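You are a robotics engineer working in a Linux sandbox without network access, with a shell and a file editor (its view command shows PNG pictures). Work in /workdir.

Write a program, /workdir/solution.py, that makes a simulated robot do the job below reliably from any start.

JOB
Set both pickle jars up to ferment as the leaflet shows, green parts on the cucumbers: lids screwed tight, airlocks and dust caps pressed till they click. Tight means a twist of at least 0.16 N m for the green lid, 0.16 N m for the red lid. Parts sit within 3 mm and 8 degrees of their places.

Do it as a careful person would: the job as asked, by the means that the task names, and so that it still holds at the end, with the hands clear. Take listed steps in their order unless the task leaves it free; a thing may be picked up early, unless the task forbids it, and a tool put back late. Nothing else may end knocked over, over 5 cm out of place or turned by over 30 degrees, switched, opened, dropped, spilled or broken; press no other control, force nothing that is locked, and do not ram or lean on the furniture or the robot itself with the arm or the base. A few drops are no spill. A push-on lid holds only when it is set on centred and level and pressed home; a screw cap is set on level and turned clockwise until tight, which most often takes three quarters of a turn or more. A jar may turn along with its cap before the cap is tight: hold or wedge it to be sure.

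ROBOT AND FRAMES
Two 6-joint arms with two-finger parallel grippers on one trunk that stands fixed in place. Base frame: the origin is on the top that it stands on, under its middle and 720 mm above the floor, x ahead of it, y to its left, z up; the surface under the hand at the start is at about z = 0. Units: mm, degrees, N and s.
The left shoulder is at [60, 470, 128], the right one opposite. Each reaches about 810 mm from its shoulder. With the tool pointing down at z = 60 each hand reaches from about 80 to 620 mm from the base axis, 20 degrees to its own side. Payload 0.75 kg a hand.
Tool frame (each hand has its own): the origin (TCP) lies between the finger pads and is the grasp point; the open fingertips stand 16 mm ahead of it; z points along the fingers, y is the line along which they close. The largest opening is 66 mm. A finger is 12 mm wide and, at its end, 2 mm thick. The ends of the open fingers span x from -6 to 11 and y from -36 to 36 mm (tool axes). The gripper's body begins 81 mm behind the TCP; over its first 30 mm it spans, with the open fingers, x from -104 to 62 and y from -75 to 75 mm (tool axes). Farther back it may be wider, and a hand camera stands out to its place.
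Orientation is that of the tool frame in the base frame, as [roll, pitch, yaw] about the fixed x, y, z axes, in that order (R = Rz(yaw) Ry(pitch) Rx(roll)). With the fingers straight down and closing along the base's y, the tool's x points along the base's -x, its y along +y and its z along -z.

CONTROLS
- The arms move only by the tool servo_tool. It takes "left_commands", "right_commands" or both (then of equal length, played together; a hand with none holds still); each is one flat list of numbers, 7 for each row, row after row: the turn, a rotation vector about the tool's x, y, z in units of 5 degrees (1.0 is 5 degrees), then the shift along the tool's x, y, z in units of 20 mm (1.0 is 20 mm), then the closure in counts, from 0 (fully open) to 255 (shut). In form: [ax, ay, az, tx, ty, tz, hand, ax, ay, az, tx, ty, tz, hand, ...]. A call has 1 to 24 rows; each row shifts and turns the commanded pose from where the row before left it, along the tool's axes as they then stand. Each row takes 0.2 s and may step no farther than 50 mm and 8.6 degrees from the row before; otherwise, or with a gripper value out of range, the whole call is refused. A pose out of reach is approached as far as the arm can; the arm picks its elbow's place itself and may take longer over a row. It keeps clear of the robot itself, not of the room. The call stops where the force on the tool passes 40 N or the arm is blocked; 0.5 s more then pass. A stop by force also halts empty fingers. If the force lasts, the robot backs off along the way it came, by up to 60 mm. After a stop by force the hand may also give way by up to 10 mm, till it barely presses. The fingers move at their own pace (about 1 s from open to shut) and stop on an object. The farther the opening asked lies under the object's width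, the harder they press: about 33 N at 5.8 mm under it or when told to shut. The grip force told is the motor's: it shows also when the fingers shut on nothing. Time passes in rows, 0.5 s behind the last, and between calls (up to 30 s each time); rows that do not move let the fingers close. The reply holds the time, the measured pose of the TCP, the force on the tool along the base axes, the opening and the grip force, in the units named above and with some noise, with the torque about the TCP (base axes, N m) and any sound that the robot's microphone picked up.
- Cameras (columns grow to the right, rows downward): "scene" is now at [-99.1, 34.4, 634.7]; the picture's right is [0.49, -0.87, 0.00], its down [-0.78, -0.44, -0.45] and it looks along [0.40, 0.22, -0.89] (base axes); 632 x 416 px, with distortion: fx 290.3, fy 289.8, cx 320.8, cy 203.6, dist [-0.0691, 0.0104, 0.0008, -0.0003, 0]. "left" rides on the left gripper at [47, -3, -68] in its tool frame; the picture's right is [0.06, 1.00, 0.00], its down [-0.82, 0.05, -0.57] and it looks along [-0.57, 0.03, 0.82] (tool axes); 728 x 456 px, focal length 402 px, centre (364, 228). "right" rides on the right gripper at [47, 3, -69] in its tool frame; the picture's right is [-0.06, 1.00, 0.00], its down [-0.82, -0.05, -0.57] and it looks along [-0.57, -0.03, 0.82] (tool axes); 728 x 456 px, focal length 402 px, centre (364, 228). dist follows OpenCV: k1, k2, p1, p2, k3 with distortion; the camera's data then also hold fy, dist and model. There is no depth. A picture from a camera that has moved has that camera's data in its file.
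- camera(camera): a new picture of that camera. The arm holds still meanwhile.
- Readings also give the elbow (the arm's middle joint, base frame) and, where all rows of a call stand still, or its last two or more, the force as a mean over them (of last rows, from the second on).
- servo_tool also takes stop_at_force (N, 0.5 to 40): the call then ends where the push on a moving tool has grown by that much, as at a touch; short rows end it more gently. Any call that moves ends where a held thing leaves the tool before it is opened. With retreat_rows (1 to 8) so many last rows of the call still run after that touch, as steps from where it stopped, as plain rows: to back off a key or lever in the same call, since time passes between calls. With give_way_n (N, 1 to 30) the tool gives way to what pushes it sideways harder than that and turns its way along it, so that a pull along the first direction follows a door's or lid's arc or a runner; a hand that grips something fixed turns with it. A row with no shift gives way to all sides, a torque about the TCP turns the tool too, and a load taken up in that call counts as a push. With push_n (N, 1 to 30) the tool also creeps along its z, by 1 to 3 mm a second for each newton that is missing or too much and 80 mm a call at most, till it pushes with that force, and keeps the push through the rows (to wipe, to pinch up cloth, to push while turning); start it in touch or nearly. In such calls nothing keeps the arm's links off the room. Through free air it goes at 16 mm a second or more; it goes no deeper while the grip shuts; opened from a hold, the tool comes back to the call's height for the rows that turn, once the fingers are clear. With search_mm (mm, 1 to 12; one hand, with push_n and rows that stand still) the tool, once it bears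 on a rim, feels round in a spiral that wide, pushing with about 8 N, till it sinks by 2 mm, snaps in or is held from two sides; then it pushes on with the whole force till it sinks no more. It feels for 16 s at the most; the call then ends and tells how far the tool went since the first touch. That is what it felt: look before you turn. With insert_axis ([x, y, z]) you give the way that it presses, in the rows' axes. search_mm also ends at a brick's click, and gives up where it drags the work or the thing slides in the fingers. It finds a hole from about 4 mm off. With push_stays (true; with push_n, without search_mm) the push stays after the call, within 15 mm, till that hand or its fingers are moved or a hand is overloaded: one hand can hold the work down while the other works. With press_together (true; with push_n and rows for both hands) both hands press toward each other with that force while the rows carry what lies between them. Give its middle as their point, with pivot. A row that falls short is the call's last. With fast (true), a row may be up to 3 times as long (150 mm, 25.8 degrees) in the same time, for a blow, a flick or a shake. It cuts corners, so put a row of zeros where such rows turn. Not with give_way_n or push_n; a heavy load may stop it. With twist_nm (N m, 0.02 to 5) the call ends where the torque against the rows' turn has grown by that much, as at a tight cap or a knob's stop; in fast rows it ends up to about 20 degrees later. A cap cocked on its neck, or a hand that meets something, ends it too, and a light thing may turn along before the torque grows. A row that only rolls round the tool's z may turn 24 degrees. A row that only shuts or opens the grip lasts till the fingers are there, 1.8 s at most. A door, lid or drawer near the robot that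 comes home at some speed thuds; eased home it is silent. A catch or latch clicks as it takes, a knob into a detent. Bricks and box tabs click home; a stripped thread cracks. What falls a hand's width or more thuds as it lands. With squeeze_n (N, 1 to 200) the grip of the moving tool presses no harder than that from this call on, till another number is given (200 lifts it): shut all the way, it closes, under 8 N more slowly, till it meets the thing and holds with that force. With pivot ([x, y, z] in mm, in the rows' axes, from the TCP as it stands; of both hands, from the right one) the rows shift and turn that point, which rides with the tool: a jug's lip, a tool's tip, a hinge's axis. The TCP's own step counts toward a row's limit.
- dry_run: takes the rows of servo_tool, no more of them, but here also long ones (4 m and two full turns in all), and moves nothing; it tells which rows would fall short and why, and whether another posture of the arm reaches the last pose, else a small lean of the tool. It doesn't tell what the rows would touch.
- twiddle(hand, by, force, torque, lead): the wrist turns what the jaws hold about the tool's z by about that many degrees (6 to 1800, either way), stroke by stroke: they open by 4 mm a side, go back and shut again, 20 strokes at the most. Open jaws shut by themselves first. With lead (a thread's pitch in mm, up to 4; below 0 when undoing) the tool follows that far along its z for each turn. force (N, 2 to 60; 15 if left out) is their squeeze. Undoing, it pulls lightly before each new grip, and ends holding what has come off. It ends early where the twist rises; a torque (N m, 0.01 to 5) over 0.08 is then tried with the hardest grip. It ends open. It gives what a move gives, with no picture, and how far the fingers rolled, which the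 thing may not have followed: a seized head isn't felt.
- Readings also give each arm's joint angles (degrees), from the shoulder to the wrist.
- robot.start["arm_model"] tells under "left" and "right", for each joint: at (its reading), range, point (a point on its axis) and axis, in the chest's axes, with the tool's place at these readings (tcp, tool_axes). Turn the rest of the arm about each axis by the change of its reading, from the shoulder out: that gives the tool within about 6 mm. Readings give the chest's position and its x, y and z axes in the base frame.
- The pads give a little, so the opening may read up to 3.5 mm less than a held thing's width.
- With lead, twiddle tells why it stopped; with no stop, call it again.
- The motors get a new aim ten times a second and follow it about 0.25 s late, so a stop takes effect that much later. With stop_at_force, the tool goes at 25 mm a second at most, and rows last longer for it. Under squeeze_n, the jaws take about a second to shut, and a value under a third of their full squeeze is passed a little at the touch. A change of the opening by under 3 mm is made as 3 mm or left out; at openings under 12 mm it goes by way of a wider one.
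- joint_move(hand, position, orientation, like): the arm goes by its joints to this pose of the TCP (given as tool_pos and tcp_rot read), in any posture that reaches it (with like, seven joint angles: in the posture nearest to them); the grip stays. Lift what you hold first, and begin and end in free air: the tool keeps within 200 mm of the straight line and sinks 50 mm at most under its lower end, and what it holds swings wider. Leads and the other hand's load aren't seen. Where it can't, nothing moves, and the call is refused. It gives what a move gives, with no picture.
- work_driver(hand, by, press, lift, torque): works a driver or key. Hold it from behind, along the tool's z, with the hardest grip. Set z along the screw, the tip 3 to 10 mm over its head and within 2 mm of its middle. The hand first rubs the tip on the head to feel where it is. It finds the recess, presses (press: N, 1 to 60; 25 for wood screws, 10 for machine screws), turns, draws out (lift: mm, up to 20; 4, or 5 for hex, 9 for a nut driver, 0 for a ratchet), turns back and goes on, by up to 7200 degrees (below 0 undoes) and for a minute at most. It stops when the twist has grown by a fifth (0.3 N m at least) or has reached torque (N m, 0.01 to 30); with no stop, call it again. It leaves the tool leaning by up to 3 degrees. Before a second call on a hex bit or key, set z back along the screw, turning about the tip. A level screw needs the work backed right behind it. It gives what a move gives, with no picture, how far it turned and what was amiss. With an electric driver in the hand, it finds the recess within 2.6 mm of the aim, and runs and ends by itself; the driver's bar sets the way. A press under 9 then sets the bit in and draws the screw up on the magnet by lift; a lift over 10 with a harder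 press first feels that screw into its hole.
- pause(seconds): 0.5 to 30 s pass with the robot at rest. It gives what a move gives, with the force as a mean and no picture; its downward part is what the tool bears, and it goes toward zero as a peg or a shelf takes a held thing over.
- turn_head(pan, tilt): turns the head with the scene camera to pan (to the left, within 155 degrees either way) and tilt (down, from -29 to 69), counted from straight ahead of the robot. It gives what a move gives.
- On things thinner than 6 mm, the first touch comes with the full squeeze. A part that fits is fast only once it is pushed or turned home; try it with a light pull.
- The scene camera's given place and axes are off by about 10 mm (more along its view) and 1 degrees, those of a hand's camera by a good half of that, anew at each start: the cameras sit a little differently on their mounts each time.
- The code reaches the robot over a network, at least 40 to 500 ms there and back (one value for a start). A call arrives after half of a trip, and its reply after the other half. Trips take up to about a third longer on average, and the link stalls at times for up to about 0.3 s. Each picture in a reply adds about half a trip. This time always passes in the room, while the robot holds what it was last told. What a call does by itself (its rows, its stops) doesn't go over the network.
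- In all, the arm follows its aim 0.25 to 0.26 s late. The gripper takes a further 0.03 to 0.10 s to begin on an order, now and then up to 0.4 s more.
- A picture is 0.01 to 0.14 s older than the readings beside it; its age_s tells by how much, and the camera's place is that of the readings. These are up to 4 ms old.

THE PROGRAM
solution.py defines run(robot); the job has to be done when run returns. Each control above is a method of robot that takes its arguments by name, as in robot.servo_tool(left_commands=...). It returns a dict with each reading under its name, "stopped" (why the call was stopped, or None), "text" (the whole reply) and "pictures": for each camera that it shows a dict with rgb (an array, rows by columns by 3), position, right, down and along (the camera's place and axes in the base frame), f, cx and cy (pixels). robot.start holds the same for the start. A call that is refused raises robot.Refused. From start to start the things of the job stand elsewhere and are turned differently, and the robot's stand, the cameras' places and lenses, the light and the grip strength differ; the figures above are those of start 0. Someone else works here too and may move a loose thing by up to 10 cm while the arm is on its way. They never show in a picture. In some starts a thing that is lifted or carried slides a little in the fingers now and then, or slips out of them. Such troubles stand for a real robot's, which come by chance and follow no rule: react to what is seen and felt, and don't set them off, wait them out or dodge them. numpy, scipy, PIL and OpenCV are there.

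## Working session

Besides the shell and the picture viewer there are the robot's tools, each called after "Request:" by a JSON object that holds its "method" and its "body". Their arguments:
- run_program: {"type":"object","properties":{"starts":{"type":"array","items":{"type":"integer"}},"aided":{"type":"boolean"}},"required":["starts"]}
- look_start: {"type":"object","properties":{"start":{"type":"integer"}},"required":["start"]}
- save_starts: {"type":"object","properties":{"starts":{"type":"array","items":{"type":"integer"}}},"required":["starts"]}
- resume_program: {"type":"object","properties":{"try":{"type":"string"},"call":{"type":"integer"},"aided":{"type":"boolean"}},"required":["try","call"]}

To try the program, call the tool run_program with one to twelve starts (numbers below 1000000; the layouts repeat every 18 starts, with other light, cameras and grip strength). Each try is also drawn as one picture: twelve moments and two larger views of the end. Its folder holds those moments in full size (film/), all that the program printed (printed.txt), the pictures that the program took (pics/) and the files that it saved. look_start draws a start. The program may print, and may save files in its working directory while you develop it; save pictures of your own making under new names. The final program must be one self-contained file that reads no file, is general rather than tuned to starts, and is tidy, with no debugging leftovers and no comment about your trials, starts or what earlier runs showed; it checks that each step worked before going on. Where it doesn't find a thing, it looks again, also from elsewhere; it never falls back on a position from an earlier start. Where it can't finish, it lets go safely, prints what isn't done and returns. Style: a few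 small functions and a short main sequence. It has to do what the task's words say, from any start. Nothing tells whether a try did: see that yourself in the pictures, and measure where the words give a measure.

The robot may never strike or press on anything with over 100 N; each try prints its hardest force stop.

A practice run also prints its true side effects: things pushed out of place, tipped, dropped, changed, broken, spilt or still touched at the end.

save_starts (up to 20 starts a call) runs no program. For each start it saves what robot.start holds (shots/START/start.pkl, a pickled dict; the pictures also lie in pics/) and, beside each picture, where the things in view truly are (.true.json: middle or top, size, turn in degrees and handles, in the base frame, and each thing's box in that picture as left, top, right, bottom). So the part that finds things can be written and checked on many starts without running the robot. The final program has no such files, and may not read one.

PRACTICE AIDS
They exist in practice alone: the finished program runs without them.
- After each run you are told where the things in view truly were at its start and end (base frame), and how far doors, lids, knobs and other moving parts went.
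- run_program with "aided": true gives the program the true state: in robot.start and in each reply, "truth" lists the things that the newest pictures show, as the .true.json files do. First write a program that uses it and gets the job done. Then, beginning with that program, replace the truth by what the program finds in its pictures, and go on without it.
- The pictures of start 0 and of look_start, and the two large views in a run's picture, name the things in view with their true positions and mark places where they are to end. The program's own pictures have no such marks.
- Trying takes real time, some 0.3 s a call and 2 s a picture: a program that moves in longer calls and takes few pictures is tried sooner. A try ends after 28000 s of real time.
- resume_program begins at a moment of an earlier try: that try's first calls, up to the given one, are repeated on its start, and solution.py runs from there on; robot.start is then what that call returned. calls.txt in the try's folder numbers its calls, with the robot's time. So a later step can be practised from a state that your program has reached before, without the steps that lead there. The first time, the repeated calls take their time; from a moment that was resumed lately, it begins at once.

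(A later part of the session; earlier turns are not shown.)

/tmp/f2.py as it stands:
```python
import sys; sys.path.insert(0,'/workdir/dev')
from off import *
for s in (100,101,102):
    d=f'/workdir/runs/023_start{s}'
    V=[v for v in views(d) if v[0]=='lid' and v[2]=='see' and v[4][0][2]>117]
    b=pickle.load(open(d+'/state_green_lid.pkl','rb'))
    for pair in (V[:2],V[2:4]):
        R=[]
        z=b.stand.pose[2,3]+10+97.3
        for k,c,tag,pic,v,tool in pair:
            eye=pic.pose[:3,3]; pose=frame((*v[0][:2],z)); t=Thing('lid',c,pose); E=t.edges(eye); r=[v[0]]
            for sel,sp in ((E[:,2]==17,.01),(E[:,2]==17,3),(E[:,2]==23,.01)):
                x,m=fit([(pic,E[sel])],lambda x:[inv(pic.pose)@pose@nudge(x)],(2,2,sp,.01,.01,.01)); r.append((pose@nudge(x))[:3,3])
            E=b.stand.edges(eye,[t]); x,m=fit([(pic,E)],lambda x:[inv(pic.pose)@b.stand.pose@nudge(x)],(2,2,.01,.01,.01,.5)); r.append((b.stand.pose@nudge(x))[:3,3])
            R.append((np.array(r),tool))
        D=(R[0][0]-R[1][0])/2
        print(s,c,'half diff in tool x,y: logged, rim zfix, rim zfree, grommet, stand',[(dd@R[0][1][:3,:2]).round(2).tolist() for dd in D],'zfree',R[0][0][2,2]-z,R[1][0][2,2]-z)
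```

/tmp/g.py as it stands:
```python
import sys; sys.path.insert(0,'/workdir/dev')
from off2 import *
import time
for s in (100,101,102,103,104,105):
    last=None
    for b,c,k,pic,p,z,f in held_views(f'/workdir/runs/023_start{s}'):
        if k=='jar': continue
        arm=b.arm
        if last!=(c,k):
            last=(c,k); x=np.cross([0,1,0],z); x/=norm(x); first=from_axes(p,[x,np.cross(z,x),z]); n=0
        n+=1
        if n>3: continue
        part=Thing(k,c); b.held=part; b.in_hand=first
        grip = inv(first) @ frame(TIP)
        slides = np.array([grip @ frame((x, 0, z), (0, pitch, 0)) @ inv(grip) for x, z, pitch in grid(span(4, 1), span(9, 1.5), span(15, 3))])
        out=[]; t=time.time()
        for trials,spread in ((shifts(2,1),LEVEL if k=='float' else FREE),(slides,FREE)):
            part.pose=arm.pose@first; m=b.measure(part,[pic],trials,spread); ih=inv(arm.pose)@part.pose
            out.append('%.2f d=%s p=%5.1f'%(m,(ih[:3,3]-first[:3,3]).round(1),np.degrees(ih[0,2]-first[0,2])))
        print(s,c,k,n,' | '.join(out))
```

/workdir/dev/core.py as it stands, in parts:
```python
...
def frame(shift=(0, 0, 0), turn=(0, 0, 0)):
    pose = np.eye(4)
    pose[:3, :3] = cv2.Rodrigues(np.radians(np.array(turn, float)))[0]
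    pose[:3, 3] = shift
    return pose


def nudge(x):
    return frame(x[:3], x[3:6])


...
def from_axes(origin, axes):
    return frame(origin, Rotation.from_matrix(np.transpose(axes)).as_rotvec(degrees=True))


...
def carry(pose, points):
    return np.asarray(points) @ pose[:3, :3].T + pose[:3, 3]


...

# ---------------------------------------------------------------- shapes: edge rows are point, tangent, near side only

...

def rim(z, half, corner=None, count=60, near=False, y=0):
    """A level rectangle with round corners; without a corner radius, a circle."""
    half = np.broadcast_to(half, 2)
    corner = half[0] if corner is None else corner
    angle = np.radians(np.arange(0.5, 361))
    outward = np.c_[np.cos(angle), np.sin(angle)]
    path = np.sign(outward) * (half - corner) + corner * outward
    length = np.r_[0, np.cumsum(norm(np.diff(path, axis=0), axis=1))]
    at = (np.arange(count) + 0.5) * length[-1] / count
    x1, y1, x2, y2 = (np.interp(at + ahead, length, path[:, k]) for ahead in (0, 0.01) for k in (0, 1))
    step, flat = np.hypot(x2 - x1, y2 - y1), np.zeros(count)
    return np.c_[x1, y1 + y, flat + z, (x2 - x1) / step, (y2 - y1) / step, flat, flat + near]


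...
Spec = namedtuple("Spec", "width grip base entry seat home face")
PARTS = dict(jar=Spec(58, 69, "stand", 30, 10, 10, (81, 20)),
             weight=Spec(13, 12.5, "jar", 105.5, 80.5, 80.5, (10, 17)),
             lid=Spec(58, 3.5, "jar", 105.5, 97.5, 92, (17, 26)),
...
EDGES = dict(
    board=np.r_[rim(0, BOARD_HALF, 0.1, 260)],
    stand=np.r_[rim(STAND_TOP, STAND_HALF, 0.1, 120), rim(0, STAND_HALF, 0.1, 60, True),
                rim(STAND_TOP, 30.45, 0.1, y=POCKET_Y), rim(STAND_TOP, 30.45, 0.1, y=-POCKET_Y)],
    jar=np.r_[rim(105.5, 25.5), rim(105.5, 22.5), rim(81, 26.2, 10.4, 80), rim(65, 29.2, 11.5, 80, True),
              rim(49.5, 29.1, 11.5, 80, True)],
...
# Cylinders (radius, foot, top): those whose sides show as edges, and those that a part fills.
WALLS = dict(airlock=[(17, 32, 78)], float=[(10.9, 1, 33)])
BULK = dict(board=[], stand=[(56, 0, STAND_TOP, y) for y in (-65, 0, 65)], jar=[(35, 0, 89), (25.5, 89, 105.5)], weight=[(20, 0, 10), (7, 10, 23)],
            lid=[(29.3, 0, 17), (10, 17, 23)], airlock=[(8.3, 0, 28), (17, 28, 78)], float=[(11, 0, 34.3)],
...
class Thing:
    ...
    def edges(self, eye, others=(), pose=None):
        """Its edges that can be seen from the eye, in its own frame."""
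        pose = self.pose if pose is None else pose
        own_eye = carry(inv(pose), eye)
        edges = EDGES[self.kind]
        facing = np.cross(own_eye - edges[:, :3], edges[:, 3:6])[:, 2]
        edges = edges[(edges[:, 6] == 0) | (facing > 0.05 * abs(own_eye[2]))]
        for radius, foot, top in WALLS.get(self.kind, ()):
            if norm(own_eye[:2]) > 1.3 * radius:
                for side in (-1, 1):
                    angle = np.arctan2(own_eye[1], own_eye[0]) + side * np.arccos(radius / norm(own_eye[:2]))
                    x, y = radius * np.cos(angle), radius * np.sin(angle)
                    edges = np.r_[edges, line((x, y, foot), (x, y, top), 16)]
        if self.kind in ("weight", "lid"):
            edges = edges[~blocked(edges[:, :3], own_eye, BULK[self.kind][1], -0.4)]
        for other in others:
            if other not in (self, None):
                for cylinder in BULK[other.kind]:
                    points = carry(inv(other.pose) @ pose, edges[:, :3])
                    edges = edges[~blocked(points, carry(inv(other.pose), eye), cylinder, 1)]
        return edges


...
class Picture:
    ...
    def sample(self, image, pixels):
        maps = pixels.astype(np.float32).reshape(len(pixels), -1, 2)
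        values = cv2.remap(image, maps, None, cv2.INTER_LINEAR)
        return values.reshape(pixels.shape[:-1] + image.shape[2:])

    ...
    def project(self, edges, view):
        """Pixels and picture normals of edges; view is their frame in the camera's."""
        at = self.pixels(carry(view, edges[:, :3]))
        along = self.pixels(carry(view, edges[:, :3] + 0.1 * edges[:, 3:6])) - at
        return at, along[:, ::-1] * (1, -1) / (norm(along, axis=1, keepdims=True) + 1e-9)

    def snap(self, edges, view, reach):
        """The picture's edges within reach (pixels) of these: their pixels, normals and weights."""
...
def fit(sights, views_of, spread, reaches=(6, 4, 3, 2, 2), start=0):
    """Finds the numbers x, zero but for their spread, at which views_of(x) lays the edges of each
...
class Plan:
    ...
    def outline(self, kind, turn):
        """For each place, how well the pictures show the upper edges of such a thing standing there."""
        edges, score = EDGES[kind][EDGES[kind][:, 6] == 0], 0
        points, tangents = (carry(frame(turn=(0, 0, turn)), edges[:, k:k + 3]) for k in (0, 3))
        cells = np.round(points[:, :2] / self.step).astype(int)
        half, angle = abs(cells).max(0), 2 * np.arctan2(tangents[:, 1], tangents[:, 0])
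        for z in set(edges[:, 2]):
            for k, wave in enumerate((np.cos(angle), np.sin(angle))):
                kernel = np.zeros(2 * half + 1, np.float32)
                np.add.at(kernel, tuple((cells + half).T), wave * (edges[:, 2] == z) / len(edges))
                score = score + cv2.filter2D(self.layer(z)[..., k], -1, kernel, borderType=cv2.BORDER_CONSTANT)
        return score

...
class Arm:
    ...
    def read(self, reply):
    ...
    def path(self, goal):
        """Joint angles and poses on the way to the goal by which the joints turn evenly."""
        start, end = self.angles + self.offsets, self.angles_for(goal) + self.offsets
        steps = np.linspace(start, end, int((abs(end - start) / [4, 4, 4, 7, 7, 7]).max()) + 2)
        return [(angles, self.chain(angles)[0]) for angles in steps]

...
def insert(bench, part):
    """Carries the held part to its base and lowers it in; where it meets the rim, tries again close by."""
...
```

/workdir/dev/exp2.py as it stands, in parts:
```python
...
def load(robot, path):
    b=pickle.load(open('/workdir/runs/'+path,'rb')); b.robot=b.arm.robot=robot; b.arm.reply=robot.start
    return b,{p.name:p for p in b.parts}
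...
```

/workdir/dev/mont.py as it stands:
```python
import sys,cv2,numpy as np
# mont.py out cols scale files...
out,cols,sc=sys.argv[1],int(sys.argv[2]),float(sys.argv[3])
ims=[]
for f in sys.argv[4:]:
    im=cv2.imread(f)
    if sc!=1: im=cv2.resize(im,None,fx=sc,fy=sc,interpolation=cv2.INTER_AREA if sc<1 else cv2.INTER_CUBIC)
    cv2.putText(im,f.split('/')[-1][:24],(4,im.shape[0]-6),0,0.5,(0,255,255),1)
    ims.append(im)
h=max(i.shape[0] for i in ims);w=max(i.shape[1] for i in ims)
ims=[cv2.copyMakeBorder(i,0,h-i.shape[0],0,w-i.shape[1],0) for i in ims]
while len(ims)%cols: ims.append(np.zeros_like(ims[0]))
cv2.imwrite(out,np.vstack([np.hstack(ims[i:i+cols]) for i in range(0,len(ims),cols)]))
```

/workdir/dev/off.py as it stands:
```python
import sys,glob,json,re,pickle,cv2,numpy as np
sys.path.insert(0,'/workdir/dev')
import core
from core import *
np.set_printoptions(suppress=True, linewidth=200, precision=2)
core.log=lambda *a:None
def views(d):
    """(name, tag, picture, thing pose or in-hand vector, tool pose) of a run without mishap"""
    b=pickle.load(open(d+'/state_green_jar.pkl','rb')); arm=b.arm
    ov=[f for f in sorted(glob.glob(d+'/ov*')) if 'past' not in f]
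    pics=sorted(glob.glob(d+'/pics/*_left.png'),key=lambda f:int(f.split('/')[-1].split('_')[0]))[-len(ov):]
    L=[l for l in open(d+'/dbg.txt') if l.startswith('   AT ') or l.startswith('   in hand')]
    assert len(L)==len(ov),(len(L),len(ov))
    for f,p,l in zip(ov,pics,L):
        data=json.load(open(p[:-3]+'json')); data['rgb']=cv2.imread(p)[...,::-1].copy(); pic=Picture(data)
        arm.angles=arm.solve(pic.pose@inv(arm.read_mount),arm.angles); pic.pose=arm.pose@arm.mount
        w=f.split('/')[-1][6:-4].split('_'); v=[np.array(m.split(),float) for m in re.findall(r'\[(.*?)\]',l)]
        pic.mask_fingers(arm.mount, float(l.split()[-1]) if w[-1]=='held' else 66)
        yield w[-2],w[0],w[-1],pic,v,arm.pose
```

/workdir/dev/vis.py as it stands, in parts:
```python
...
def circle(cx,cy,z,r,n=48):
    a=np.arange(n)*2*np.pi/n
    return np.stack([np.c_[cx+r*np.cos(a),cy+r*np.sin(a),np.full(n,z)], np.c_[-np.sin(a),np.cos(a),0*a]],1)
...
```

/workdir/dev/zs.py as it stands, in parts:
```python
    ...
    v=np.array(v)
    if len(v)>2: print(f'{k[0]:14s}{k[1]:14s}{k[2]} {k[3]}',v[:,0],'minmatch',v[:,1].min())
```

View /tmp/m.png

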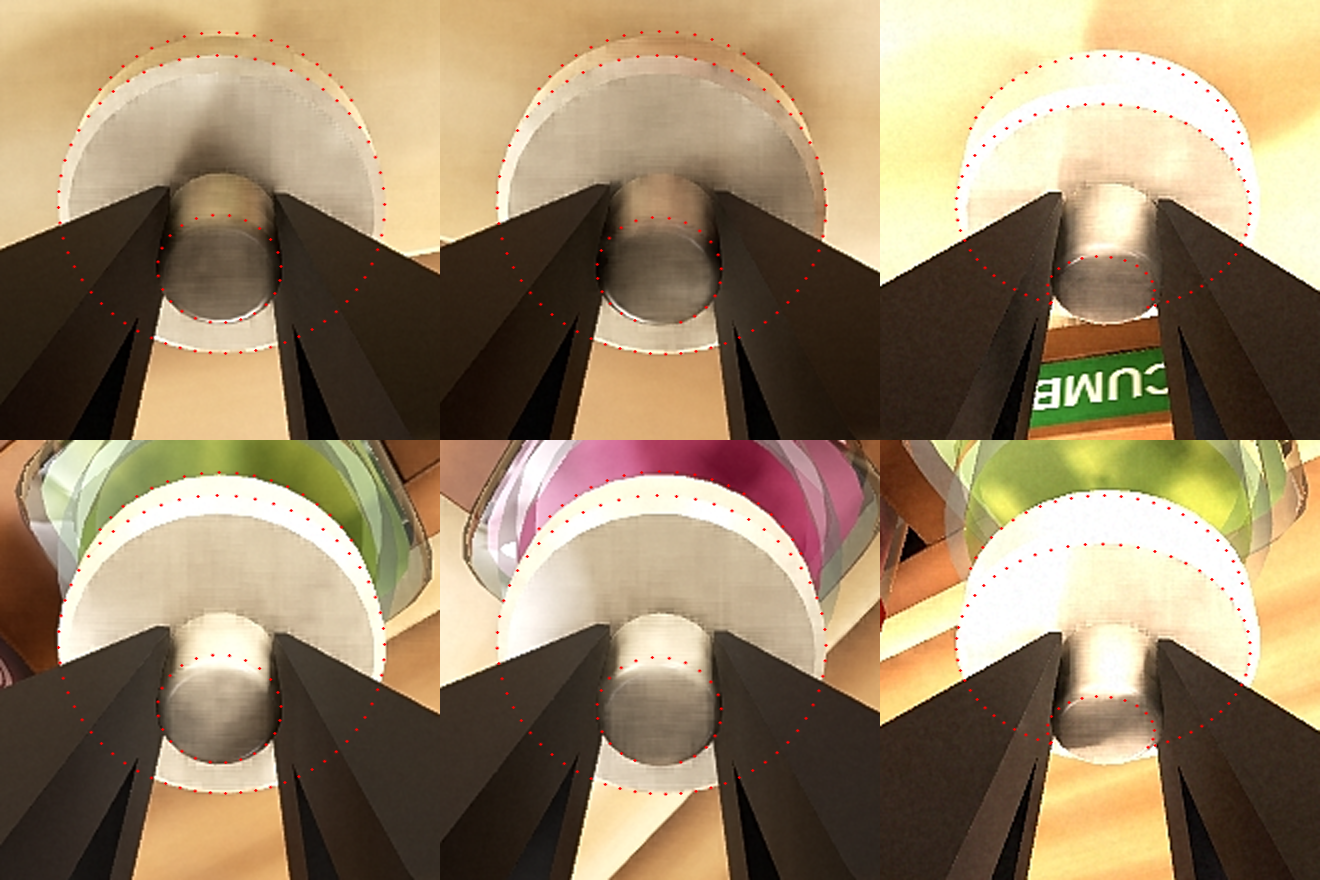

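```bash
cd /workdir; cat > /tmp/w.py <<'E'
import sys; sys.path.insert(0,'/workdir/dev')
from off import *
from scipy.optimize import minimize
V=[]
for s in (100,101,102):
    first=None
    for k,c,tag,pic,v,tool in views(f'/workdir/runs/023_start{s}'):
        if k!='weight': continue
        if tag=='see':
            first=None
            if v[0][2]>20: continue
            pose=frame((*v[0][:2],12)); z=v[0][2]
        else:
            first=v[0] if first is None else first
            pose=frame(carry(tool,first))
        V.append((s,c,tag,pic,pose))
def model(r1,z2,r2,zk,rk,zb):
    return np.r_[rim(10,r1),rim(z2,r2),rim(zb,20,near=True),rim(zk,rk,count=24)]
def score(E):
    core.EDGES['weight']=E; ms=[]
    for s,c,tag,pic,pose in V:
        t=Thing('weight',c,pose); e=t.edges(pic.pose[:3,3])
        x,m=fit([(pic,e)],lambda x:[inv(pic.pose)@pose@nudge(x)],(2,2,1.5,.01,.01,.01)); ms.append((m[0],x[2]))
    return np.array(ms)
old=EDGES['weight']; print('old',score(old).T)
for r1 in (17.6,18,18.4):
  for z2 in (8,8.5):
    for zk,rk in ((23,6),(22.3,6.8),(22,7)):
        m=score(model(r1,z2,20,zk,rk,0.5)); print(r1,z2,zk,rk,m.mean(0),m[:,0].min().round(2))
E
python /tmp/w.py
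```

```text
old [[ 0.74  0.23  0.63  0.78  0.73  0.6   0.81  0.8   0.83  0.89  0.76  0.64  0.73  0.63  0.56  0.82  0.68  0.6 ]
 [ 0.47  0.45  1.15  0.54  0.07 -0.25  1.26  0.04 -0.    0.69  0.08 -0.3   0.72  0.03  0.07  1.49  0.15 -0.63]]
17.6 8 23 6 [0.53 1.21] 0.27
17.6 8 22.3 6.8 [0.5  1.23] 0.3
17.6 8 22 7 [0.51 1.16] 0.27
17.6 8.5 23 6 [0.54 0.97] 0.24
17.6 8.5 22.3 6.8 [0.54 0.94] 0.27
17.6 8.5 22 7 [0.54 0.79] 0.27
18 8 23 6 [0.53 1.17] 0.22
18 8 22.3 6.8 [0.51 1.33] 0.23
18 8 22 7 [0.53 1.3 ] 0.27
18 8.5 23 6 [0.55 0.85] 0.23
18 8.5 22.3 6.8 [0.55 0.94] 0.23
18 8.5 22 7 [0.56 0.97] 0.24
18.4 8 23 6 [0.76 1.32] 0.24
18.4 8 22.3 6.8 [0.76 1.43] 0.22
18.4 8 22 7 [0.76 1.37] 0.19
18.4 8.5 23 6 [0.79 1.19] 0.23
18.4 8.5 22.3 6.8 [0.78 1.23] 0.24
18.4 8.5 22 7 [0.79 1.26] 0.19
```

```bash
cd /workdir; cat >> /tmp/w.py <<'E'
print()
best=[18.5,8.5,20,23,6.2,0.5]
def f(p):
    m=score(model(*p)); return m[:,0].mean()-0.03*abs(m[:,1].mean()-0.4)
cur=f(best)
for it in range(2):
  for i,st in enumerate((0.2,0.4,0.1,0.4,0.25,0.5)):
    for d in (-1,1):
        while True:
            p=list(best); p[i]+=d*st; v=f(p)
            if v>cur: best,cur=p,v
            else: break
  print(np.round(best,2),cur)
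print(score(model(*best)).T)
E
sed -i 's/^for r1 in (17.6,18,18.4):/for r1 in ():/' /tmp/w.py; python /tmp/w.py
```

```text
old [[ 0.74  0.23  0.63  0.78  0.73  0.6   0.81  0.8   0.83  0.89  0.76  0.64  0.73  0.63  0.56  0.82  0.68  0.6 ]
 [ 0.47  0.45  1.15  0.54  0.07 -0.25  1.26  0.04 -0.    0.69  0.08 -0.3   0.72  0.03  0.07  1.49  0.15 -0.63]]

[18.5  8.1 20.  22.2  6.2  0. ] 0.8100470101940056
[18.5  8.1 20.  22.2  6.2  0. ] 0.8100470101940056
[[0.83 0.22 0.28 0.91 0.97 0.92 0.86 0.94 0.86 0.93 0.94 0.91 0.87 0.94 0.94 0.92 0.95 0.88]
 [1.49 0.81 0.55 2.03 1.56 1.35 2.18 1.39 0.58 1.69 0.49 0.76 1.96 1.29 1.19 2.32 0.45 1.48]]
```

```bash
cd /workdir; cat > /tmp/w2.py <<'E'
exec(open('/tmp/w.py').read().split("def model")[0])
V=[v for v in V if not (v[0]==100 and v[1]=='green' and v[2]=='held')]
def model(r1,z1,z2,r2,zk,rk,zb,rb):
    return np.r_[rim(z1,r1),rim(z2,r2),rim(zb,rb,near=True),rim(zk,rk,count=24)]
def score(E):
    core.EDGES['weight']=E; ms=[]
    for s,c,tag,pic,pose in V:
        t=Thing('weight',c,pose); e=t.edges(pic.pose[:3,3])
        x,m=fit([(pic,e)],lambda x:[inv(pic.pose)@pose@nudge(x)],(2,2,1.5,.01,.01,.01))
        view=inv(pic.pose)@pose@nudge(x); at,n=pic.project(e,view); f,_,w=pic.snap(e,view,2)
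        q=((w>0.05)*np.exp(-(norm(f-at,axis=1)/0.6)**2)).sum()/pic.sample(pic.free,at).sum()
        ms.append((q,x[2],m[0]))
    return np.array(ms)
best=[18.5,11.2,9.4,20,23,6.2,1,20]
def f(p):
    m=score(model(*p)); return m[:,0].mean()-0.05*abs(m[:,1].mean())
cur=f(best)
for it in range(4):
  for i,st in enumerate((0.1,0.2,0.2,0.1,0.3,0.15,0.4,0.1)):
    for d in (-1,1):
        while True:
            p=list(best); p[i]+=d*st; v=f(p)
            if v>cur: best,cur=p,v
            else: break
  print(np.round(best,2),cur)
print(score(model(*best)).T); print([v[2] for v in V])
E
python /tmp/w2.py
```

```text
[18.5  11.    9.4  20.1  23.    6.35  1.   20.  ] 0.6934100180229748
[18.5  11.    9.6  20.1  23.    6.35  1.   20.  ] 0.6953849032288323
[18.5  11.    9.6  20.1  23.    6.35  1.   20.  ] 0.6953849032288323
[18.5  11.    9.6  20.1  23.    6.35  1.   20.  ] 0.6953849032288323
[[ 0.56  0.73  0.65  0.66  0.71  0.73  0.68  0.71  0.72  0.72  0.65  0.76  0.79  0.7   0.7   0.74]
 [-0.1   0.35 -0.24 -0.26  0.28 -0.47 -0.31  0.01 -0.44 -0.23  0.16 -0.17 -0.13  0.78 -0.59 -0.5 ]
 [ 0.7   0.86  0.86  0.85  0.85  0.93  0.86  0.86  0.96  0.86  0.78  0.93  0.91  0.86  0.94  0.89]]
['see', 'see', 'held', 'held', 'see', 'held', 'held', 'see', 'held', 'held', 'see', 'held', 'held', 'see', 'held', 'held']
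```

```bash
cd /workdir; for s in 100 104 105; do grep -n "STEP green weight" -A 34 runs/023_start$s/dbg.txt | grep -v "     h " | cut -c1-200; done; python dev/mont.py /tmp/m.png 3 0.6 runs/023_start100/ov01[456]_green_weight* runs/023_start105/ov*_green_weight_held.jpg
```

```text
105:=== STEP green weight time 157.5
106-   measure green jar [-0.06  0.08  0.06  0.    0.    0.64] [0.89]
107-   AT green jar [326.72 245.54  22.64] 0.89
108-PICK green weight tool [ -1. -10. -15.] room 11.0
109-   measure green weight [-0.12  0.84  0.2   0.    0.    0.06] [0.76]
110-   AT green weight [221.7  260.22  12.38] 0.76
111-   settle 1 [-0.69  0.32  0.04 -0.01  0.11 -0.12]
112-   settle 1 [-0.28  0.23  0.02  0.05 -0.16  0.07]
113-  gripped 12.2 31.9 [ 0.9 -0.7 -0.1 -0.2 -0.   0. ]
114-   measure green weight [ 0.58 -0.65  0.16 -0.06 -0.14 -0.  ] [0.58]
115-   measure green weight [ 2.28 -0.68 -7.47  3.06 11.57  0.1 ] [0.56]
116-   in hand [ 5.74  0.32 35.92] [-21.5  -0.2 -53.1] 12.2
117-   measure green weight [-0.55  0.4   1.01 -0.13 -0.14  0.  ] [0.62]
118-   in hand [ 6.    0.21 34.73] [-21.3  -0.2 -53.2] 12.2
119-   around [('stand', 0.33), ('jar', 0.34)]
120-   settle 2 [-0.34 -0.21  0.1   0.04 -0.18  0.03]
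134:=== STEP green weight time 214.1
135-   measure green jar [-1.81 -1.62  0.47  0.    0.    0.07] [0.89]
136-   AT green jar [344.97 253.89  22.45] 0.89
137-PICK green weight tool [ -1. -10. -15.] room 11.0
138-   measure green weight [-0.53 -1.01  0.4  -0.   -0.    0.13] [0.69]
139-   AT green weight [240.24 265.76  12.52] 0.69
140-   settle 2 [-0.6   0.43  1.47 -0.15 -0.2   0.15]
141-   settle 6 [ 0.27 -0.38 -0.44 -0.05 -0.25 -0.21]
142-  gripped 12.2 32.7 [-0.2  0.6  0.5  0.   0.3  0.3]
143-   measure green weight [ 2.4  -0.58 -1.34 -0.03 -0.26 -0.  ] [0.43]
144-   measure green weight [ 1.66 -0.43 -1.4   1.64  5.57 -0.03] [0.56]
145-   in hand [ 4.1  -0.52 30.73] [-15.4  -0.2 -55.2] 12.2
146-   measure green weight [-1.05  1.32  1.88  0.11  0.09  0.01] [0.51]
147-   measure green weight [ 0.17 -0.18 -0.47  0.05 -0.11  0.  ] [0.52]
148-   in hand [ 3.99 -0.58 31.25] [-15.3  -0.3 -55.2] 12.2
149-   around [('stand', 0.62), ('jar', 0.35)]
150-   settle 2 [-0.41  0.05  0.5   0.07  0.07 -0.01]
152:=== STEP green weight time 243.4
153-   measure green jar [ 0.34 -0.09  0.02  0.    0.    0.63] [0.8]
154-   AT green jar [327.92 249.2   21.66] 0.8
155-PICK green weight tool [ -1. -10. -15.] room 11.0
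156-   measure green weight [-1.3  -1.67  0.44 -0.   -0.    0.16] [0.75]
157-   AT green weight [222.67 261.11  12.14] 0.75
158-   settle 2 [ 0.57  0.38  1.15 -0.14 -0.09 -0.27]
159-   settle 2 [ 0.2   0.42  1.02 -0.06 -0.1  -0.11]
160-  gripped 12.3 27.5 [-0.5 -0.6 -0.4 -0.1 -0.1 -0.4]
161-   measure green weight [ 2.24 -0.29 -0.64  0.13  1.01  0.  ] [0.39]
162-   measure green weight [-0.33 -0.3  -0.72  2.05  8.75  0.06] [0.49]
163-   in hand [ 5.83  0.3  28.74] [-18.7   0.2 -54.2] 12.3
164-   measure green weight [-0.22  0.23 -0.53  0.16  0.03 -0.  ] [0.51]
165-   measure green weight [ 2.26 -2.36 -7.85  4.14  4.09  0.02] [0.59]
166-   in hand [ 5.28  0.13 37.23] [-24.1   0.  -52. ] 12.6
167-   around [('stand', 0.23), ('jar', 0.3)]
168-   settle 7 [-0.33 -0.16  1.06 -0.06 -0.26  0.12]
```

View /tmp/m.png

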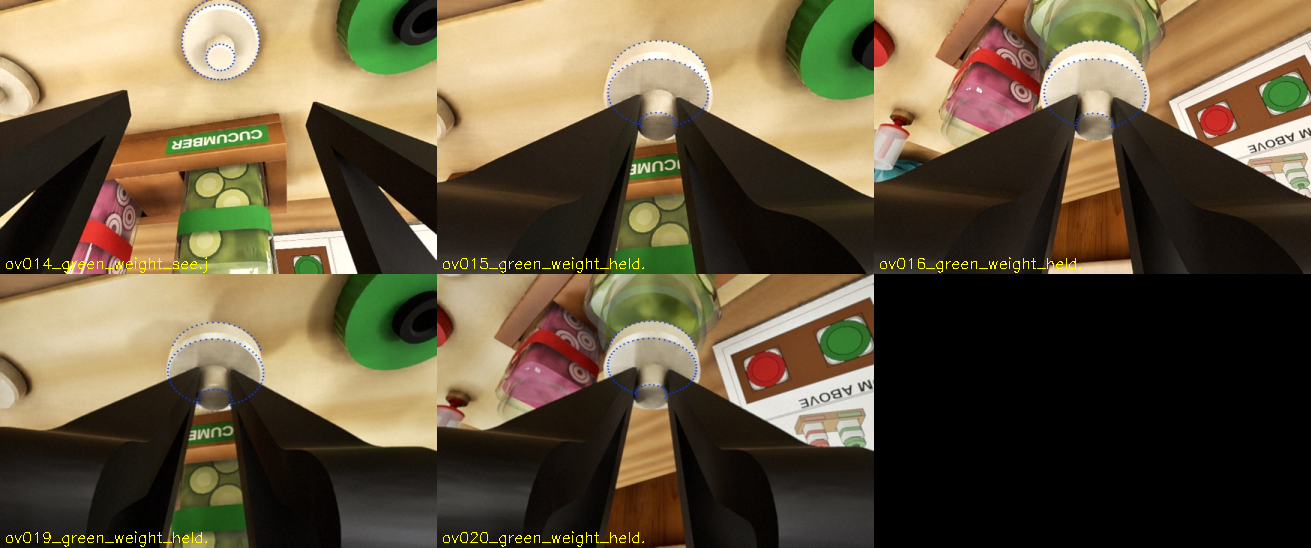

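```bash
cd /workdir; cat > /tmp/h2.py <<'E'
import sys; sys.path.insert(0,'/workdir/dev')
from off import *
tiles=[]; seen=set()
for s in (101,):
    first=None
    for k,c,tag,pic,v,tool in views(f'/workdir/runs/023_start{s}'):
        if tag=='see':
            first=None; pose=frame(v[0])
        else:
            first=v[0] if first is None else first
            pose=frame(carry(tool,first))
        if k not in ('lid','cap','float','airlock') or c!='green' or (k,tag) in seen: continue
        seen.add((k,tag))
        part=Thing(k,c,pose); E=part.edges(pic.pose[:3,3]); U=pic.project(E,inv(pic.pose)@pose)[0]
        lo,hi=U.min(0),U.max(0); h=(hi-lo).max()/2+12; c0=(lo+hi)/2; sc=200/h
        M=np.array([[sc,0,200-sc*c0[0]],[0,sc,200-sc*c0[1]]])
        im=cv2.warpAffine(pic.rgb[...,::-1].copy(),M,(400,400),flags=cv2.INTER_CUBIC)
        for q in U[::2]:
            cv2.circle(im,tuple(np.round((M@[*q,1])*16).astype(int)),12,(255,0,255),-1,cv2.LINE_AA,4)
        tiles.append(im)
cv2.imwrite('/tmp/m.png',np.vstack([np.hstack(tiles[0::2]),np.hstack(tiles[1::2])]))
E
python /tmp/h2.py
```

```text
(no output)
```

View /tmp/m.png

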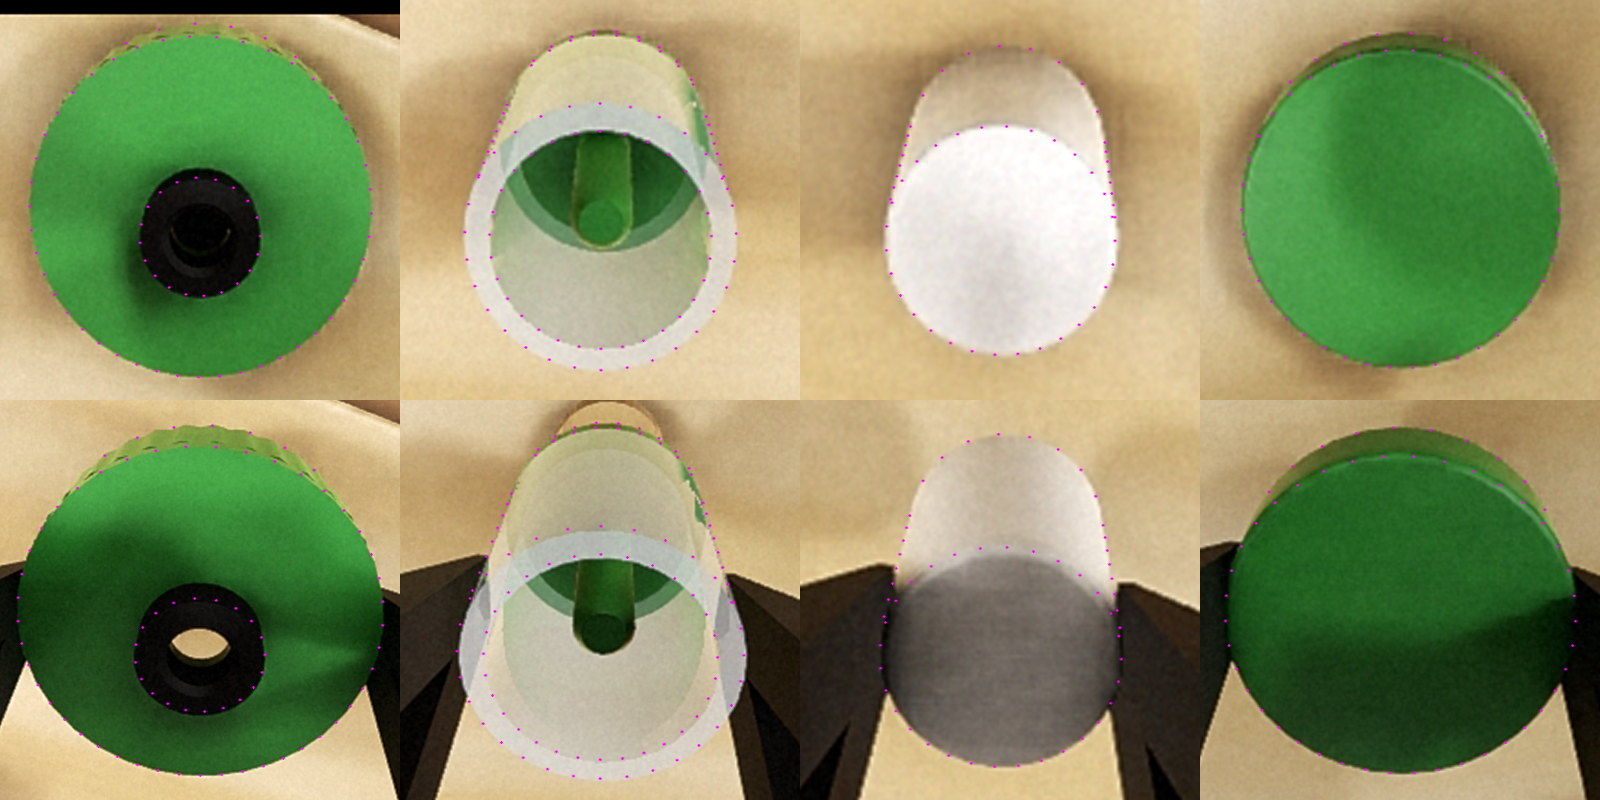

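```bash
cd /workdir; cp dev/core.py dev/core_023.py; python - <<'E'
import re
s=open('dev/core.py').read()
s=s.replace("# ---------------------------------------------------------------- shapes: edge rows are point, tangent, near side only",
"# ---------------------------------------------------------------- shapes: an edge is a point, a tangent and a side\n\nNEAR, FAR = 1, -1       # an edge that shows only on the side toward the eye, or away from it")
s=s.replace("def rim(z, half, corner=None, count=60, near=False, y=0):","def rim(z, half, corner=None, count=60, side=0, y=0):")
s=s.replace("flat, flat + near]","flat, flat + side]")
s=s.replace("near=True","side=NEAR").replace(", 60, True)",", 60, NEAR)").replace(", 80, True)",", 80, NEAR)")
s=s.replace("edges = edges[(edges[:, 6] == 0) | (facing > 0.05 * abs(own_eye[2]))]","edges = edges[(edges[:, 6] == 0) | (edges[:, 6] * (facing - 0.05 * abs(own_eye[2])) > 0)]")
s=s.replace("EDGES[kind][EDGES[kind][:, 6] == 0], 0","EDGES[kind][EDGES[kind][:, 6] != NEAR], 0")
open('dev/core.py','w').write(s)
E
cat > /tmp/w3.py <<'E'
import sys; sys.path.insert(0,'/workdir/dev')
from off import *
kind=sys.argv[1]
V=[]
for s in (100,101,102):
    first=None
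    for k,c,tag,pic,v,tool in views(f'/workdir/runs/023_start{s}'):
        if k!=kind: continue
        if tag=='see':
            first=None
            if v[0][2]>20: pose=frame(v[0]); tag='stack'
            else: pose=frame((*v[0][:2],13 if k=='airlock' else 12))
        else:
            first=(v[0],v[1]/norm(v[1])) if first is None else first
            p,z=first; x=np.cross([0,1,0],z); x/=norm(x); pose=tool@from_axes(p,[x,np.cross(z,x),z])
        V.append((s,c,tag,pic,pose))
M=dict(
 lid=(lambda r,zg,rg,rg2,zb,rb:(np.r_[rim(17,r,count=90),rim(zg,rg,count=40,side=FAR),rim(17,rg2,count=40,side=NEAR),rim(zb,rb,side=NEAR)],None),[29.25,23,10,10,0,29.2],[.05,.2,.1,.1,.3,.1]),
 airlock=(lambda r,r2,z3,r3,z4,r4,w:(np.r_[rim(78,r),rim(78,r2),rim(z3,r3,side=NEAR),rim(z4,r4,side=NEAR)],[(w,32,78)]),[17.1,14,32,17.1,28,17,17.05],[.05,.05,.3,.1,.3,.1,.05]),
 float=(lambda zt,r,zb,rb,w:(np.r_[rim(zt,r,side=FAR),rim(zb,rb,count=40,side=NEAR)],[(w,1,33)]),[33.8,10.9,0.5,10.9,10.9],[.2,.05,.2,.05,.05]),
 cap=(lambda zt,r,zn,rn,zb,rb:(np.r_[rim(zt,r,count=80,side=FAR),rim(zn,rn,count=80,side=NEAR),rim(zb,rb,side=NEAR)],None),[11.2,20.35,11.2,20.3,0.3,20.4],[.2,.05,.2,.1,.2,.1]))
model,best,steps=M[kind]
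def score(E,W):
    core.EDGES[kind]=E; ms=[]
    if W: core.WALLS[kind]=W
    for s,c,tag,pic,pose in V:
        t=Thing(kind,c,pose); e=t.edges(pic.pose[:3,3]); a=3 if tag=='held' else .01
        x,m=fit([(pic,e)],lambda x:[inv(pic.pose)@pose@nudge(x)],(2,2,1.5,a,a,.01),(4,3,2,2))
        view=inv(pic.pose)@pose@nudge(x); at,n=pic.project(e,view); f,_,w=pic.snap(e,view,2)
        q=((w>0.05)*np.exp(-(norm(f-at,axis=1)/0.6)**2)).sum()/pic.sample(pic.free,at).sum()
        ms.append((q,x[2],m[0],(pose@nudge(x))[2,3]))
    return np.array(ms)
see=np.array([v[2]=='see' for v in V]); st=np.array([v[2]=='stack' for v in V])
def rep(m): print('q %.3f zsee %.2f+-%.2f'%(m[:,0].mean(),m[see,1].mean(),m[see,1].std()),'minmatch',m[:,2].min().round(2),'stack z',m[st,3].round(1))
rep(score(EDGES[kind],None))
def f(p):
    m=score(*model(*p)); return m[:,0].mean()-0.1*abs(m[see,1].mean())
cur=f(best)
for it in range(3):
  for i,stp in enumerate(steps):
    for d in (-1,1):
        while True:
            p=list(best); p[i]+=d*stp; v=f(p)
            if v>cur+1e-3: best,cur=p,v
            else: break
print(kind,np.round(best,2),cur); rep(score(*model(*best)))
E
(python /tmp/w3.py lid; python /tmp/w3.py float) > /tmp/o1 2>&1 & (python /tmp/w3.py airlock; python /tmp/w3.py cap) > /tmp/o2 2>&1; wait; cat /tmp/o1 /tmp/o2
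```

```text
q 0.633 zsee -0.21+-0.54 minmatch 0.67 stack z [119.3 119.5 116.1 114.2 120.  120.2 116.7 114.7 114.4 114.4 119.9 119.5 116.  114.7 119.5 120.  116.4 114.3 114.7 114.4 118.6 118.6 115.  113.4 119.  119.2 115.8 114.2 113.7 113.9]
lid [29.2 23.8 10.   9.9  0.  29.2] 0.8165035198374633
q 0.818 zsee -0.02+-0.54 minmatch 0.93 stack z [119.4 119.6 116.2 114.3 120.1 120.3 116.8 114.8 114.5 114.6 120.1 119.7 116.2 114.9 119.7 120.1 116.5 114.5 114.9 114.6 118.8 118.8 115.2 113.6 119.2 119.4 115.9 114.4 113.9 114. ]
q 0.755 zsee -0.03+-0.73 minmatch 0.63 stack z [164.9 164.7 165.3 165.8 165.6 164.8]
float [33.6 10.9  0.1 10.9 10.9] 0.8783673158514651
q 0.879 zsee 0.00+-0.87 minmatch 0.75 stack z [164.7 164.7 165.1 165.4 164.8 164.6]
q 0.721 zsee -0.31+-0.68 minmatch 0.5 stack z [128.6 128.4 128.8 128.8 128.4 128.8 128.5 128.8 128.6 128.6 128.  128.4 128.5 128.5 128.6 128.3 127.9 127.6 128.1 127.8 127.6 127.9 127.9 127.9]
airlock [16.95 13.85 32.   17.2  27.7  17.   16.9 ] 0.730635085939501
q 0.733 zsee 0.02+-0.64 minmatch 0.5 stack z [128.8 128.8 129.1 129.1 128.7 129.1 128.7 129.1 129.  129.  128.4 128.8 128.9 128.9 129.  128.7 128.3 128.  128.4 128.1 127.9 128.2 128.2 128.2]
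q 0.752 zsee 0.02+-0.95 minmatch 0.86 stack z [198.9 198.8 197.9 199.2 199.2 198.1 199.8 199.7 198.1 199.6 199.3 197.9 198.5 198.3 197.  198.7 198.7 197.5]
cap [11.2  20.35 11.6  20.3   0.3  20.4 ] 0.7607479862807391
q 0.771 zsee 0.10+-0.94 minmatch 0.84 stack z [199.  199.  197.9 199.3 199.3 198.1 199.8 199.7 198.  199.4 199.2 197.8 198.6 198.3 197.1 198.9 198.9 197.6]
```

```bash
cd /workdir; sed -i "s/13 if k=='airlock' else 12/12/" /tmp/w3.py; python /tmp/w3.py airlock; python - <<'E'
import json,glob
f=sorted(glob.glob('/workdir/shots/*/pics/000_scene.true.json'))[0]
d=json.load(open(f)); d=d['things'] if isinstance(d,dict) else d
for t in d: print({k:v for k,v in t.items() if k!='box'})
E
```

```text
q 0.720 zsee 0.66+-0.68 minmatch 0.5 stack z [128.6 128.4 128.8 128.8 128.4 128.8 128.5 128.8 128.6 128.6 128.  128.4 128.5 128.5 128.6 128.3 127.9 127.6 128.1 127.8 127.6 127.9 127.9 127.9]
airlock [17.1  14.   31.4  17.2  27.4  17.1  17.05] 0.7204812528943709
q 0.724 zsee 0.04+-0.69 minmatch 0.5 stack z [127.8 127.7 128.1 128.1 127.7 128.1 127.8 128.1 127.8 127.7 127.2 127.5 127.7 127.7 127.8 127.5 127.2 126.9 127.4 127.1 126.9 127.2 127.3 127.3]
{'name': 'cucumber jar', 'centre': [320.0, 365.0, 65.0], 'size': [58.0, 58.0, 105.0], 'yaw': -90.0, 'tilt': 0, 'foot_top_z': [12.0, 117.0]}
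{'name': 'pickle weight', 'centre': [225.0, 255.0, 24.0], 'size': [40.0, 40.0, 23.0], 'yaw': -90.0, 'tilt': 0, 'foot_top_z': [12.0, 35.0]}
{'name': 'airlock float', 'centre': [220.0, 503.0, 29.0], 'size': [22.0, 22.0, 34.0], 'yaw': -90.0, 'tilt': 0, 'foot_top_z': [12.0, 46.0]}
{'name': 'onion jar', 'centre': [320.0, 5.0, 65.0], 'size': [58.0, 58.0, 105.0], 'yaw': -90.0, 'tilt': 0, 'foot_top_z': [12.0, 117.0]}
{'name': 'pickle weight', 'centre': [225.0, 115.0, 24.0], 'size': [40.0, 40.0, 23.0], 'yaw': -90.0, 'tilt': 0, 'foot_top_z': [12.0, 35.0]}
{'name': 'airlock float', 'centre': [220.0, -133.0, 29.0], 'size': [22.0, 22.0, 34.0], 'yaw': -90.0, 'tilt': 0, 'foot_top_z': [12.0, 46.0]}
{'name': 'green lid', 'centre': [226.0, 345.0, 24.0], 'size': [59.0, 59.0, 23.0], 'yaw': -90.0, 'tilt': 0, 'foot_top_z': [12.0, 35.0]}
{'name': 'green airlock', 'centre': [295.0, 460.0, 51.0], 'size': [34.0, 34.0, 78.0], 'yaw': -90.0, 'tilt': 0, 'foot_top_z': [12.0, 90.0]}
{'name': 'green dust cap', 'centre': [220.0, 433.0, 18.0], 'size': [41.0, 41.0, 11.0], 'yaw': -90.0, 'tilt': 0, 'foot_top_z': [12.0, 23.0]}
{'name': 'red lid', 'centre': [226.0, 25.0, 24.0], 'size': [59.0, 59.0, 23.0], 'yaw': -90.0, 'tilt': 0, 'foot_top_z': [12.0, 35.0]}
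{'name': 'red airlock', 'centre': [295.0, -90.0, 51.0], 'size': [34.0, 34.0, 78.0], 'yaw': -90.0, 'tilt': 0, 'foot_top_z': [12.0, 90.0]}
{'name': 'red dust cap', 'centre': [220.0, -63.0, 18.0], 'size': [41.0, 41.0, 11.0], 'yaw': -90.0, 'tilt': 0, 'foot_top_z': [12.0, 23.0]}
{'name': 'teal gym shorts', 'centre': [409.0, -324.0, 34.0], 'corners': [[490.0, -448.0, 3.0], [464.0, -219.0, 1.0], [316.0, -250.0, 34.0], [371.0, -473.0, 2.0]], 'top_z': 115.0, 'own_corners': [[363.0, -314.0, 1.0], [372.0, -443.0, 1.0], [476.0, -442.0, 5.0], [502.0, -294.0, 2.0]], 'lies_open': 0.18, 'neck': [429.0, -400.0, 1.0]}
{'name': 'jar stand', 'centre': [330.0, 185.0, 27.0], 'size': [200.0, 92.0, 30.0], 'yaw': -90.0, 'tilt': 0, 'foot_top_z': [12.0, 42.0]}
{'name': 'pickling board', 'centre': [300.0, 185.0, 11.0], 'size': [710.0, 220.0, 22.0], 'yaw': -90.0, 'tilt': 0, 'foot_top_z': [0.0, 22.0]}
{'name': 'pickling leaflet', 'centre': [583.0, 510.0, 133.0], 'size': [420.0, 193.0, 265.0], 'yaw': -98.0, 'tilt': 0, 'foot_top_z': [0.0, 265.0]}
```

```bash
cd /workdir; python - <<'E'
s=open('dev/core.py').read()
def rep(a,b,n=1):
    global s
    assert s.count(a)==n,(a,s.count(a))
    s=s.replace(a,b)
rep("weight=np.r_[rim(10, 19.9), rim(0.5, 20, side=NEAR), rim(22.3, 6.8, count=24)],","weight=np.r_[rim(11, 18.5), rim(9.6, 20.05), rim(1, 20, side=NEAR), rim(23, 6.35, count=24)],")
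rep("lid=np.r_[rim(17, 29.25, count=90), rim(23, 10, count=40), rim(0, 29.2, side=NEAR)],","lid=np.r_[rim(17, 29.2, count=90), rim(23.8, 10, count=40, side=FAR), rim(17, 9.9, count=40, side=NEAR),\n              rim(0, 29.2, side=NEAR)],")
rep("airlock=np.r_[rim(78, 17), rim(78, 13.9), rim(32, 17.1, side=NEAR), rim(28, 17, side=NEAR)],","airlock=np.r_[rim(78, 17.1), rim(78, 14), rim(31.5, 17.15, side=NEAR), rim(27.5, 17.1, side=NEAR)],")
rep("float=np.r_[rim(34.3, 10.7), rim(0.5, 10.8, count=40, side=NEAR)],","float=np.r_[rim(33.6, 10.9, side=FAR), rim(0.1, 10.9, count=40, side=NEAR)],")
rep("airlock=[(17, 32, 78)]","airlock=[(17.05, 32, 78)]")
rep('weight=Spec(13, 12.5, "jar", 105.5, 80.5, 80.5, (10, 17))','weight=Spec(13, 13, "jar", 105.5, 80.5, 80.5, (11, 17))')
rep("weight=[(20, 0, 10), (7, 10, 23)]","weight=[(20, 0, 11), (7, 11, 23)]")
open('dev/core.py','w').write(s)
E
python /tmp/g.py > /tmp/g.out; awk '{ split($0,a,"|"); split(a[2],b," "); if (b[1]>$5+0.06 || $5<0.62) print }' /tmp/g.out; sed -i 's/E\[:,2\]==23/E[:,2]==23.8/' /tmp/f2.py; sed -i 's/for sel,sp in ((E\[:,2\]==17,.01)/for sel,sp in ((E[:,2]>-1,1.5)/' /tmp/f2.py; python /tmp/f2.py | cut -c60-; grep -B12 -A8 STOP runs/023_start105/dbg.txt | cut -c1-500
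```

```text
100 green weight 1 0.32 d=[ 0.1  1.4 -0.3] p= -0.0 | 0.71 d=[ 0.6 -0.2 -7.3] p=  9.2
100 green weight 2 0.27 d=[ 0.1 -1.4  0.1] p= -0.1 | 0.92 d=[-0.  -0.3 -7.7] p= 11.6
100 green airlock 1 0.50 d=[-0.3 -0.   0.4] p= -0.0 | 0.87 d=[-2.2 -0.  -2.1] p=  4.2
100 green airlock 2 0.54 d=[-0.4  0.   0.4] p=  0.1 | 0.93 d=[-2.  -0.2 -2.2] p=  4.1
100 green float 1 0.89 d=[-0.3 -0.  -0. ] p= -0.0 | 0.98 d=[-0.3  0.1  0. ] p=  0.1
100 red float 1 0.67 d=[-0.3  0.1  0.1] p= -0.0 | 0.96 d=[-0.2  0.1 -1.4] p=  2.4
100 red float 2 0.57 d=[-1.4 -0.2  0.4] p= -0.0 | 1.00 d=[ 0.   0.1 -1.3] p= -0.0
100 red float 3 0.62 d=[-1.4 -0.2  0.4] p= -0.0 | 1.00 d=[-0.   0.1 -1.3] p= -0.1
102 red float 2 0.93 d=[-0.3  0.1  0.1] p= -0.0 | 1.00 d=[-0.3 -0.  -0.9] p=  2.2
103 green airlock 1 0.72 d=[-0.6 -0.4  0.5] p=  0.2 | 0.93 d=[-1.7  0.1  0.8] p=  0.9
103 green airlock 2 0.83 d=[-0.5  0.3  0.5] p=  0.1 | 0.99 d=[-1.6  0.1  0.8] p=  0.8
103 red float 1 0.85 d=[-0.3 -0.   0.1] p= -0.0 | 0.95 d=[-0.2 -0.1 -0.4] p= -0.0
103 red float 2 0.68 d=[-0.9  0.2  0.3] p= -0.0 | 0.96 d=[-0.1 -0.1 -1.9] p=  2.2
103 red float 3 0.67 d=[-0.3 -0.   0.1] p= -0.0 | 0.95 d=[-0.1 -0.1 -1.9] p=  2.3
103 green cap 2 0.38 d=[-0.7 -1.3  1. ] p= -0.3 | 0.90 d=[ 0.1 -0.   2.8] p= -8.0
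103 green cap 3 0.29 d=[-1.1  0.1 -0.1] p= -0.2 | 0.89 d=[0.2 0.  2.8] p= -8.6
104 green weight 1 0.55 d=[ 2.2  0.6 -1.6] p=  0.6 | 0.81 d=[ 0.4  0.5 -2.6] p=  7.0
104 green weight 2 0.41 d=[ 1.4  0.8 -1.3] p=  0.3 | 0.63 d=[ 0.3  0.5 -2.3] p=  7.2
105 green weight 1 0.39 d=[ 1.5 -0.5 -0.8] p=  0.4 | 0.74 d=[-0.3 -0.3 -0.5] p=  6.1
105 green weight 2 0.43 d=[ 2.3 -0.6 -0.9] p=  0.3 | 0.88 d=[-0.5 -0.3 -0.3] p=  8.0
105 red float 2 0.60 d=[-0.4 -0.1  0.1] p= -0.0 | 0.96 d=[-0.1 -0.  -1.3] p=  0.3
105 red float 3 0.65 d=[-0.4  0.   0.2] p= -0.0 | 0.98 d=[-0.1 -0.  -1.1] p=  0.2
e, grommet, stand [[0.97, -0.17], [1.02, -0.14], [1.04, -0.15], [1.18, -0.12], [0.74, -1.1]] zfree -0.40606959160875533 -0.1998071034304303
 grommet, stand [[0.92, 0.01], [0.97, 0.03], [0.98, 0.02], [0.82, 0.03], [0.54, -0.74]] zfree 0.25764862912302533 0.45214688390433366
e, grommet, stand [[0.34, 0.2], [0.42, 0.24], [0.42, 0.22], [0.43, 0.28], [0.09, -0.66]] zfree 0.13348825928649433 -0.2643165628574593
 grommet, stand [[0.58, 0.01], [0.64, 0.03], [0.65, 0.03], [0.71, 0.07], [0.5, -0.23]] zfree -0.30468327419131924 0.16657068303031508
e, grommet, stand [[0.75, -0.08], [0.79, -0.06], [0.79, -0.06], [1.05, -0.06], [0.38, -0.91]] zfree -0.6115251551802459 -0.5752342978082225
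 grommet, stand [[0.68, -0.14], [0.76, -0.13], [0.76, -0.13], [0.79, -0.14], [0.12, -0.13]] zfree -0.18087780261377873 0.052133685560050935
=== STEP green jar time 57.1
   measure stand [-0.86 -0.06  0.32 -0.   -0.   -0.05] [0.95]
   AT stand [328.78 193.36  12.04] 0.95
PICK green jar tool [-0. -0.  1.] room 34.0
   measure green jar [-2.15 -1.21 -0.37 -0.    0.   -1.65] [0.72]
   AT green jar [315.87 372.47  11.28] 0.72
   settle 1 [-0.94 -0.2  -1.44  0.01 -0.03 -0.21]
   settle 4 [ 0.62 -0.46  0.47 -0.12 -0.4   0.1 ]
  gripped 57.6 27.0 [-0.6 -0.1 -0.6  0.   0.4  0.1]
   measure green jar [-0.39 -0.43 -0.02 -0.22  0.45  0.66] [0.54]
   measure green jar [-2.93 -0.23  0.15 -0.12  3.17  0.49] [0.52]
   in hand [ 5.34 -0.18 83.6 ] [ -2.8   0.2 -57.2] 57.6
      STOP stopped in row 6 (left hand): the held thing left the tool; the commanded pose is now the measured one force: 0.0
right_joint angles: [0.3, -4.0, 0.0, 99.5, -0.3, 85.2, 0.1]
right_elbow: [99.0, -470.0, 431.1]
left joints allow a turn about the tool's z of: [210.0, -140.0]
chest position: [0.0, -0.1, 127.9]
chest axes: [[1.0, 0.0, 0.0], [0.0, 1.0, 0.0], [0.0, 0.0, 1.0]]
head pan, tilt: [17.8, 47.2]
stopped in row 6 (left hand): the held thing left the tool; the commanded pose is now the measured one
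MISHAP green jar 0 stopped in row 6 (left hand): the held thing left the tool; the commanded pose is now the measured one 86.9
```

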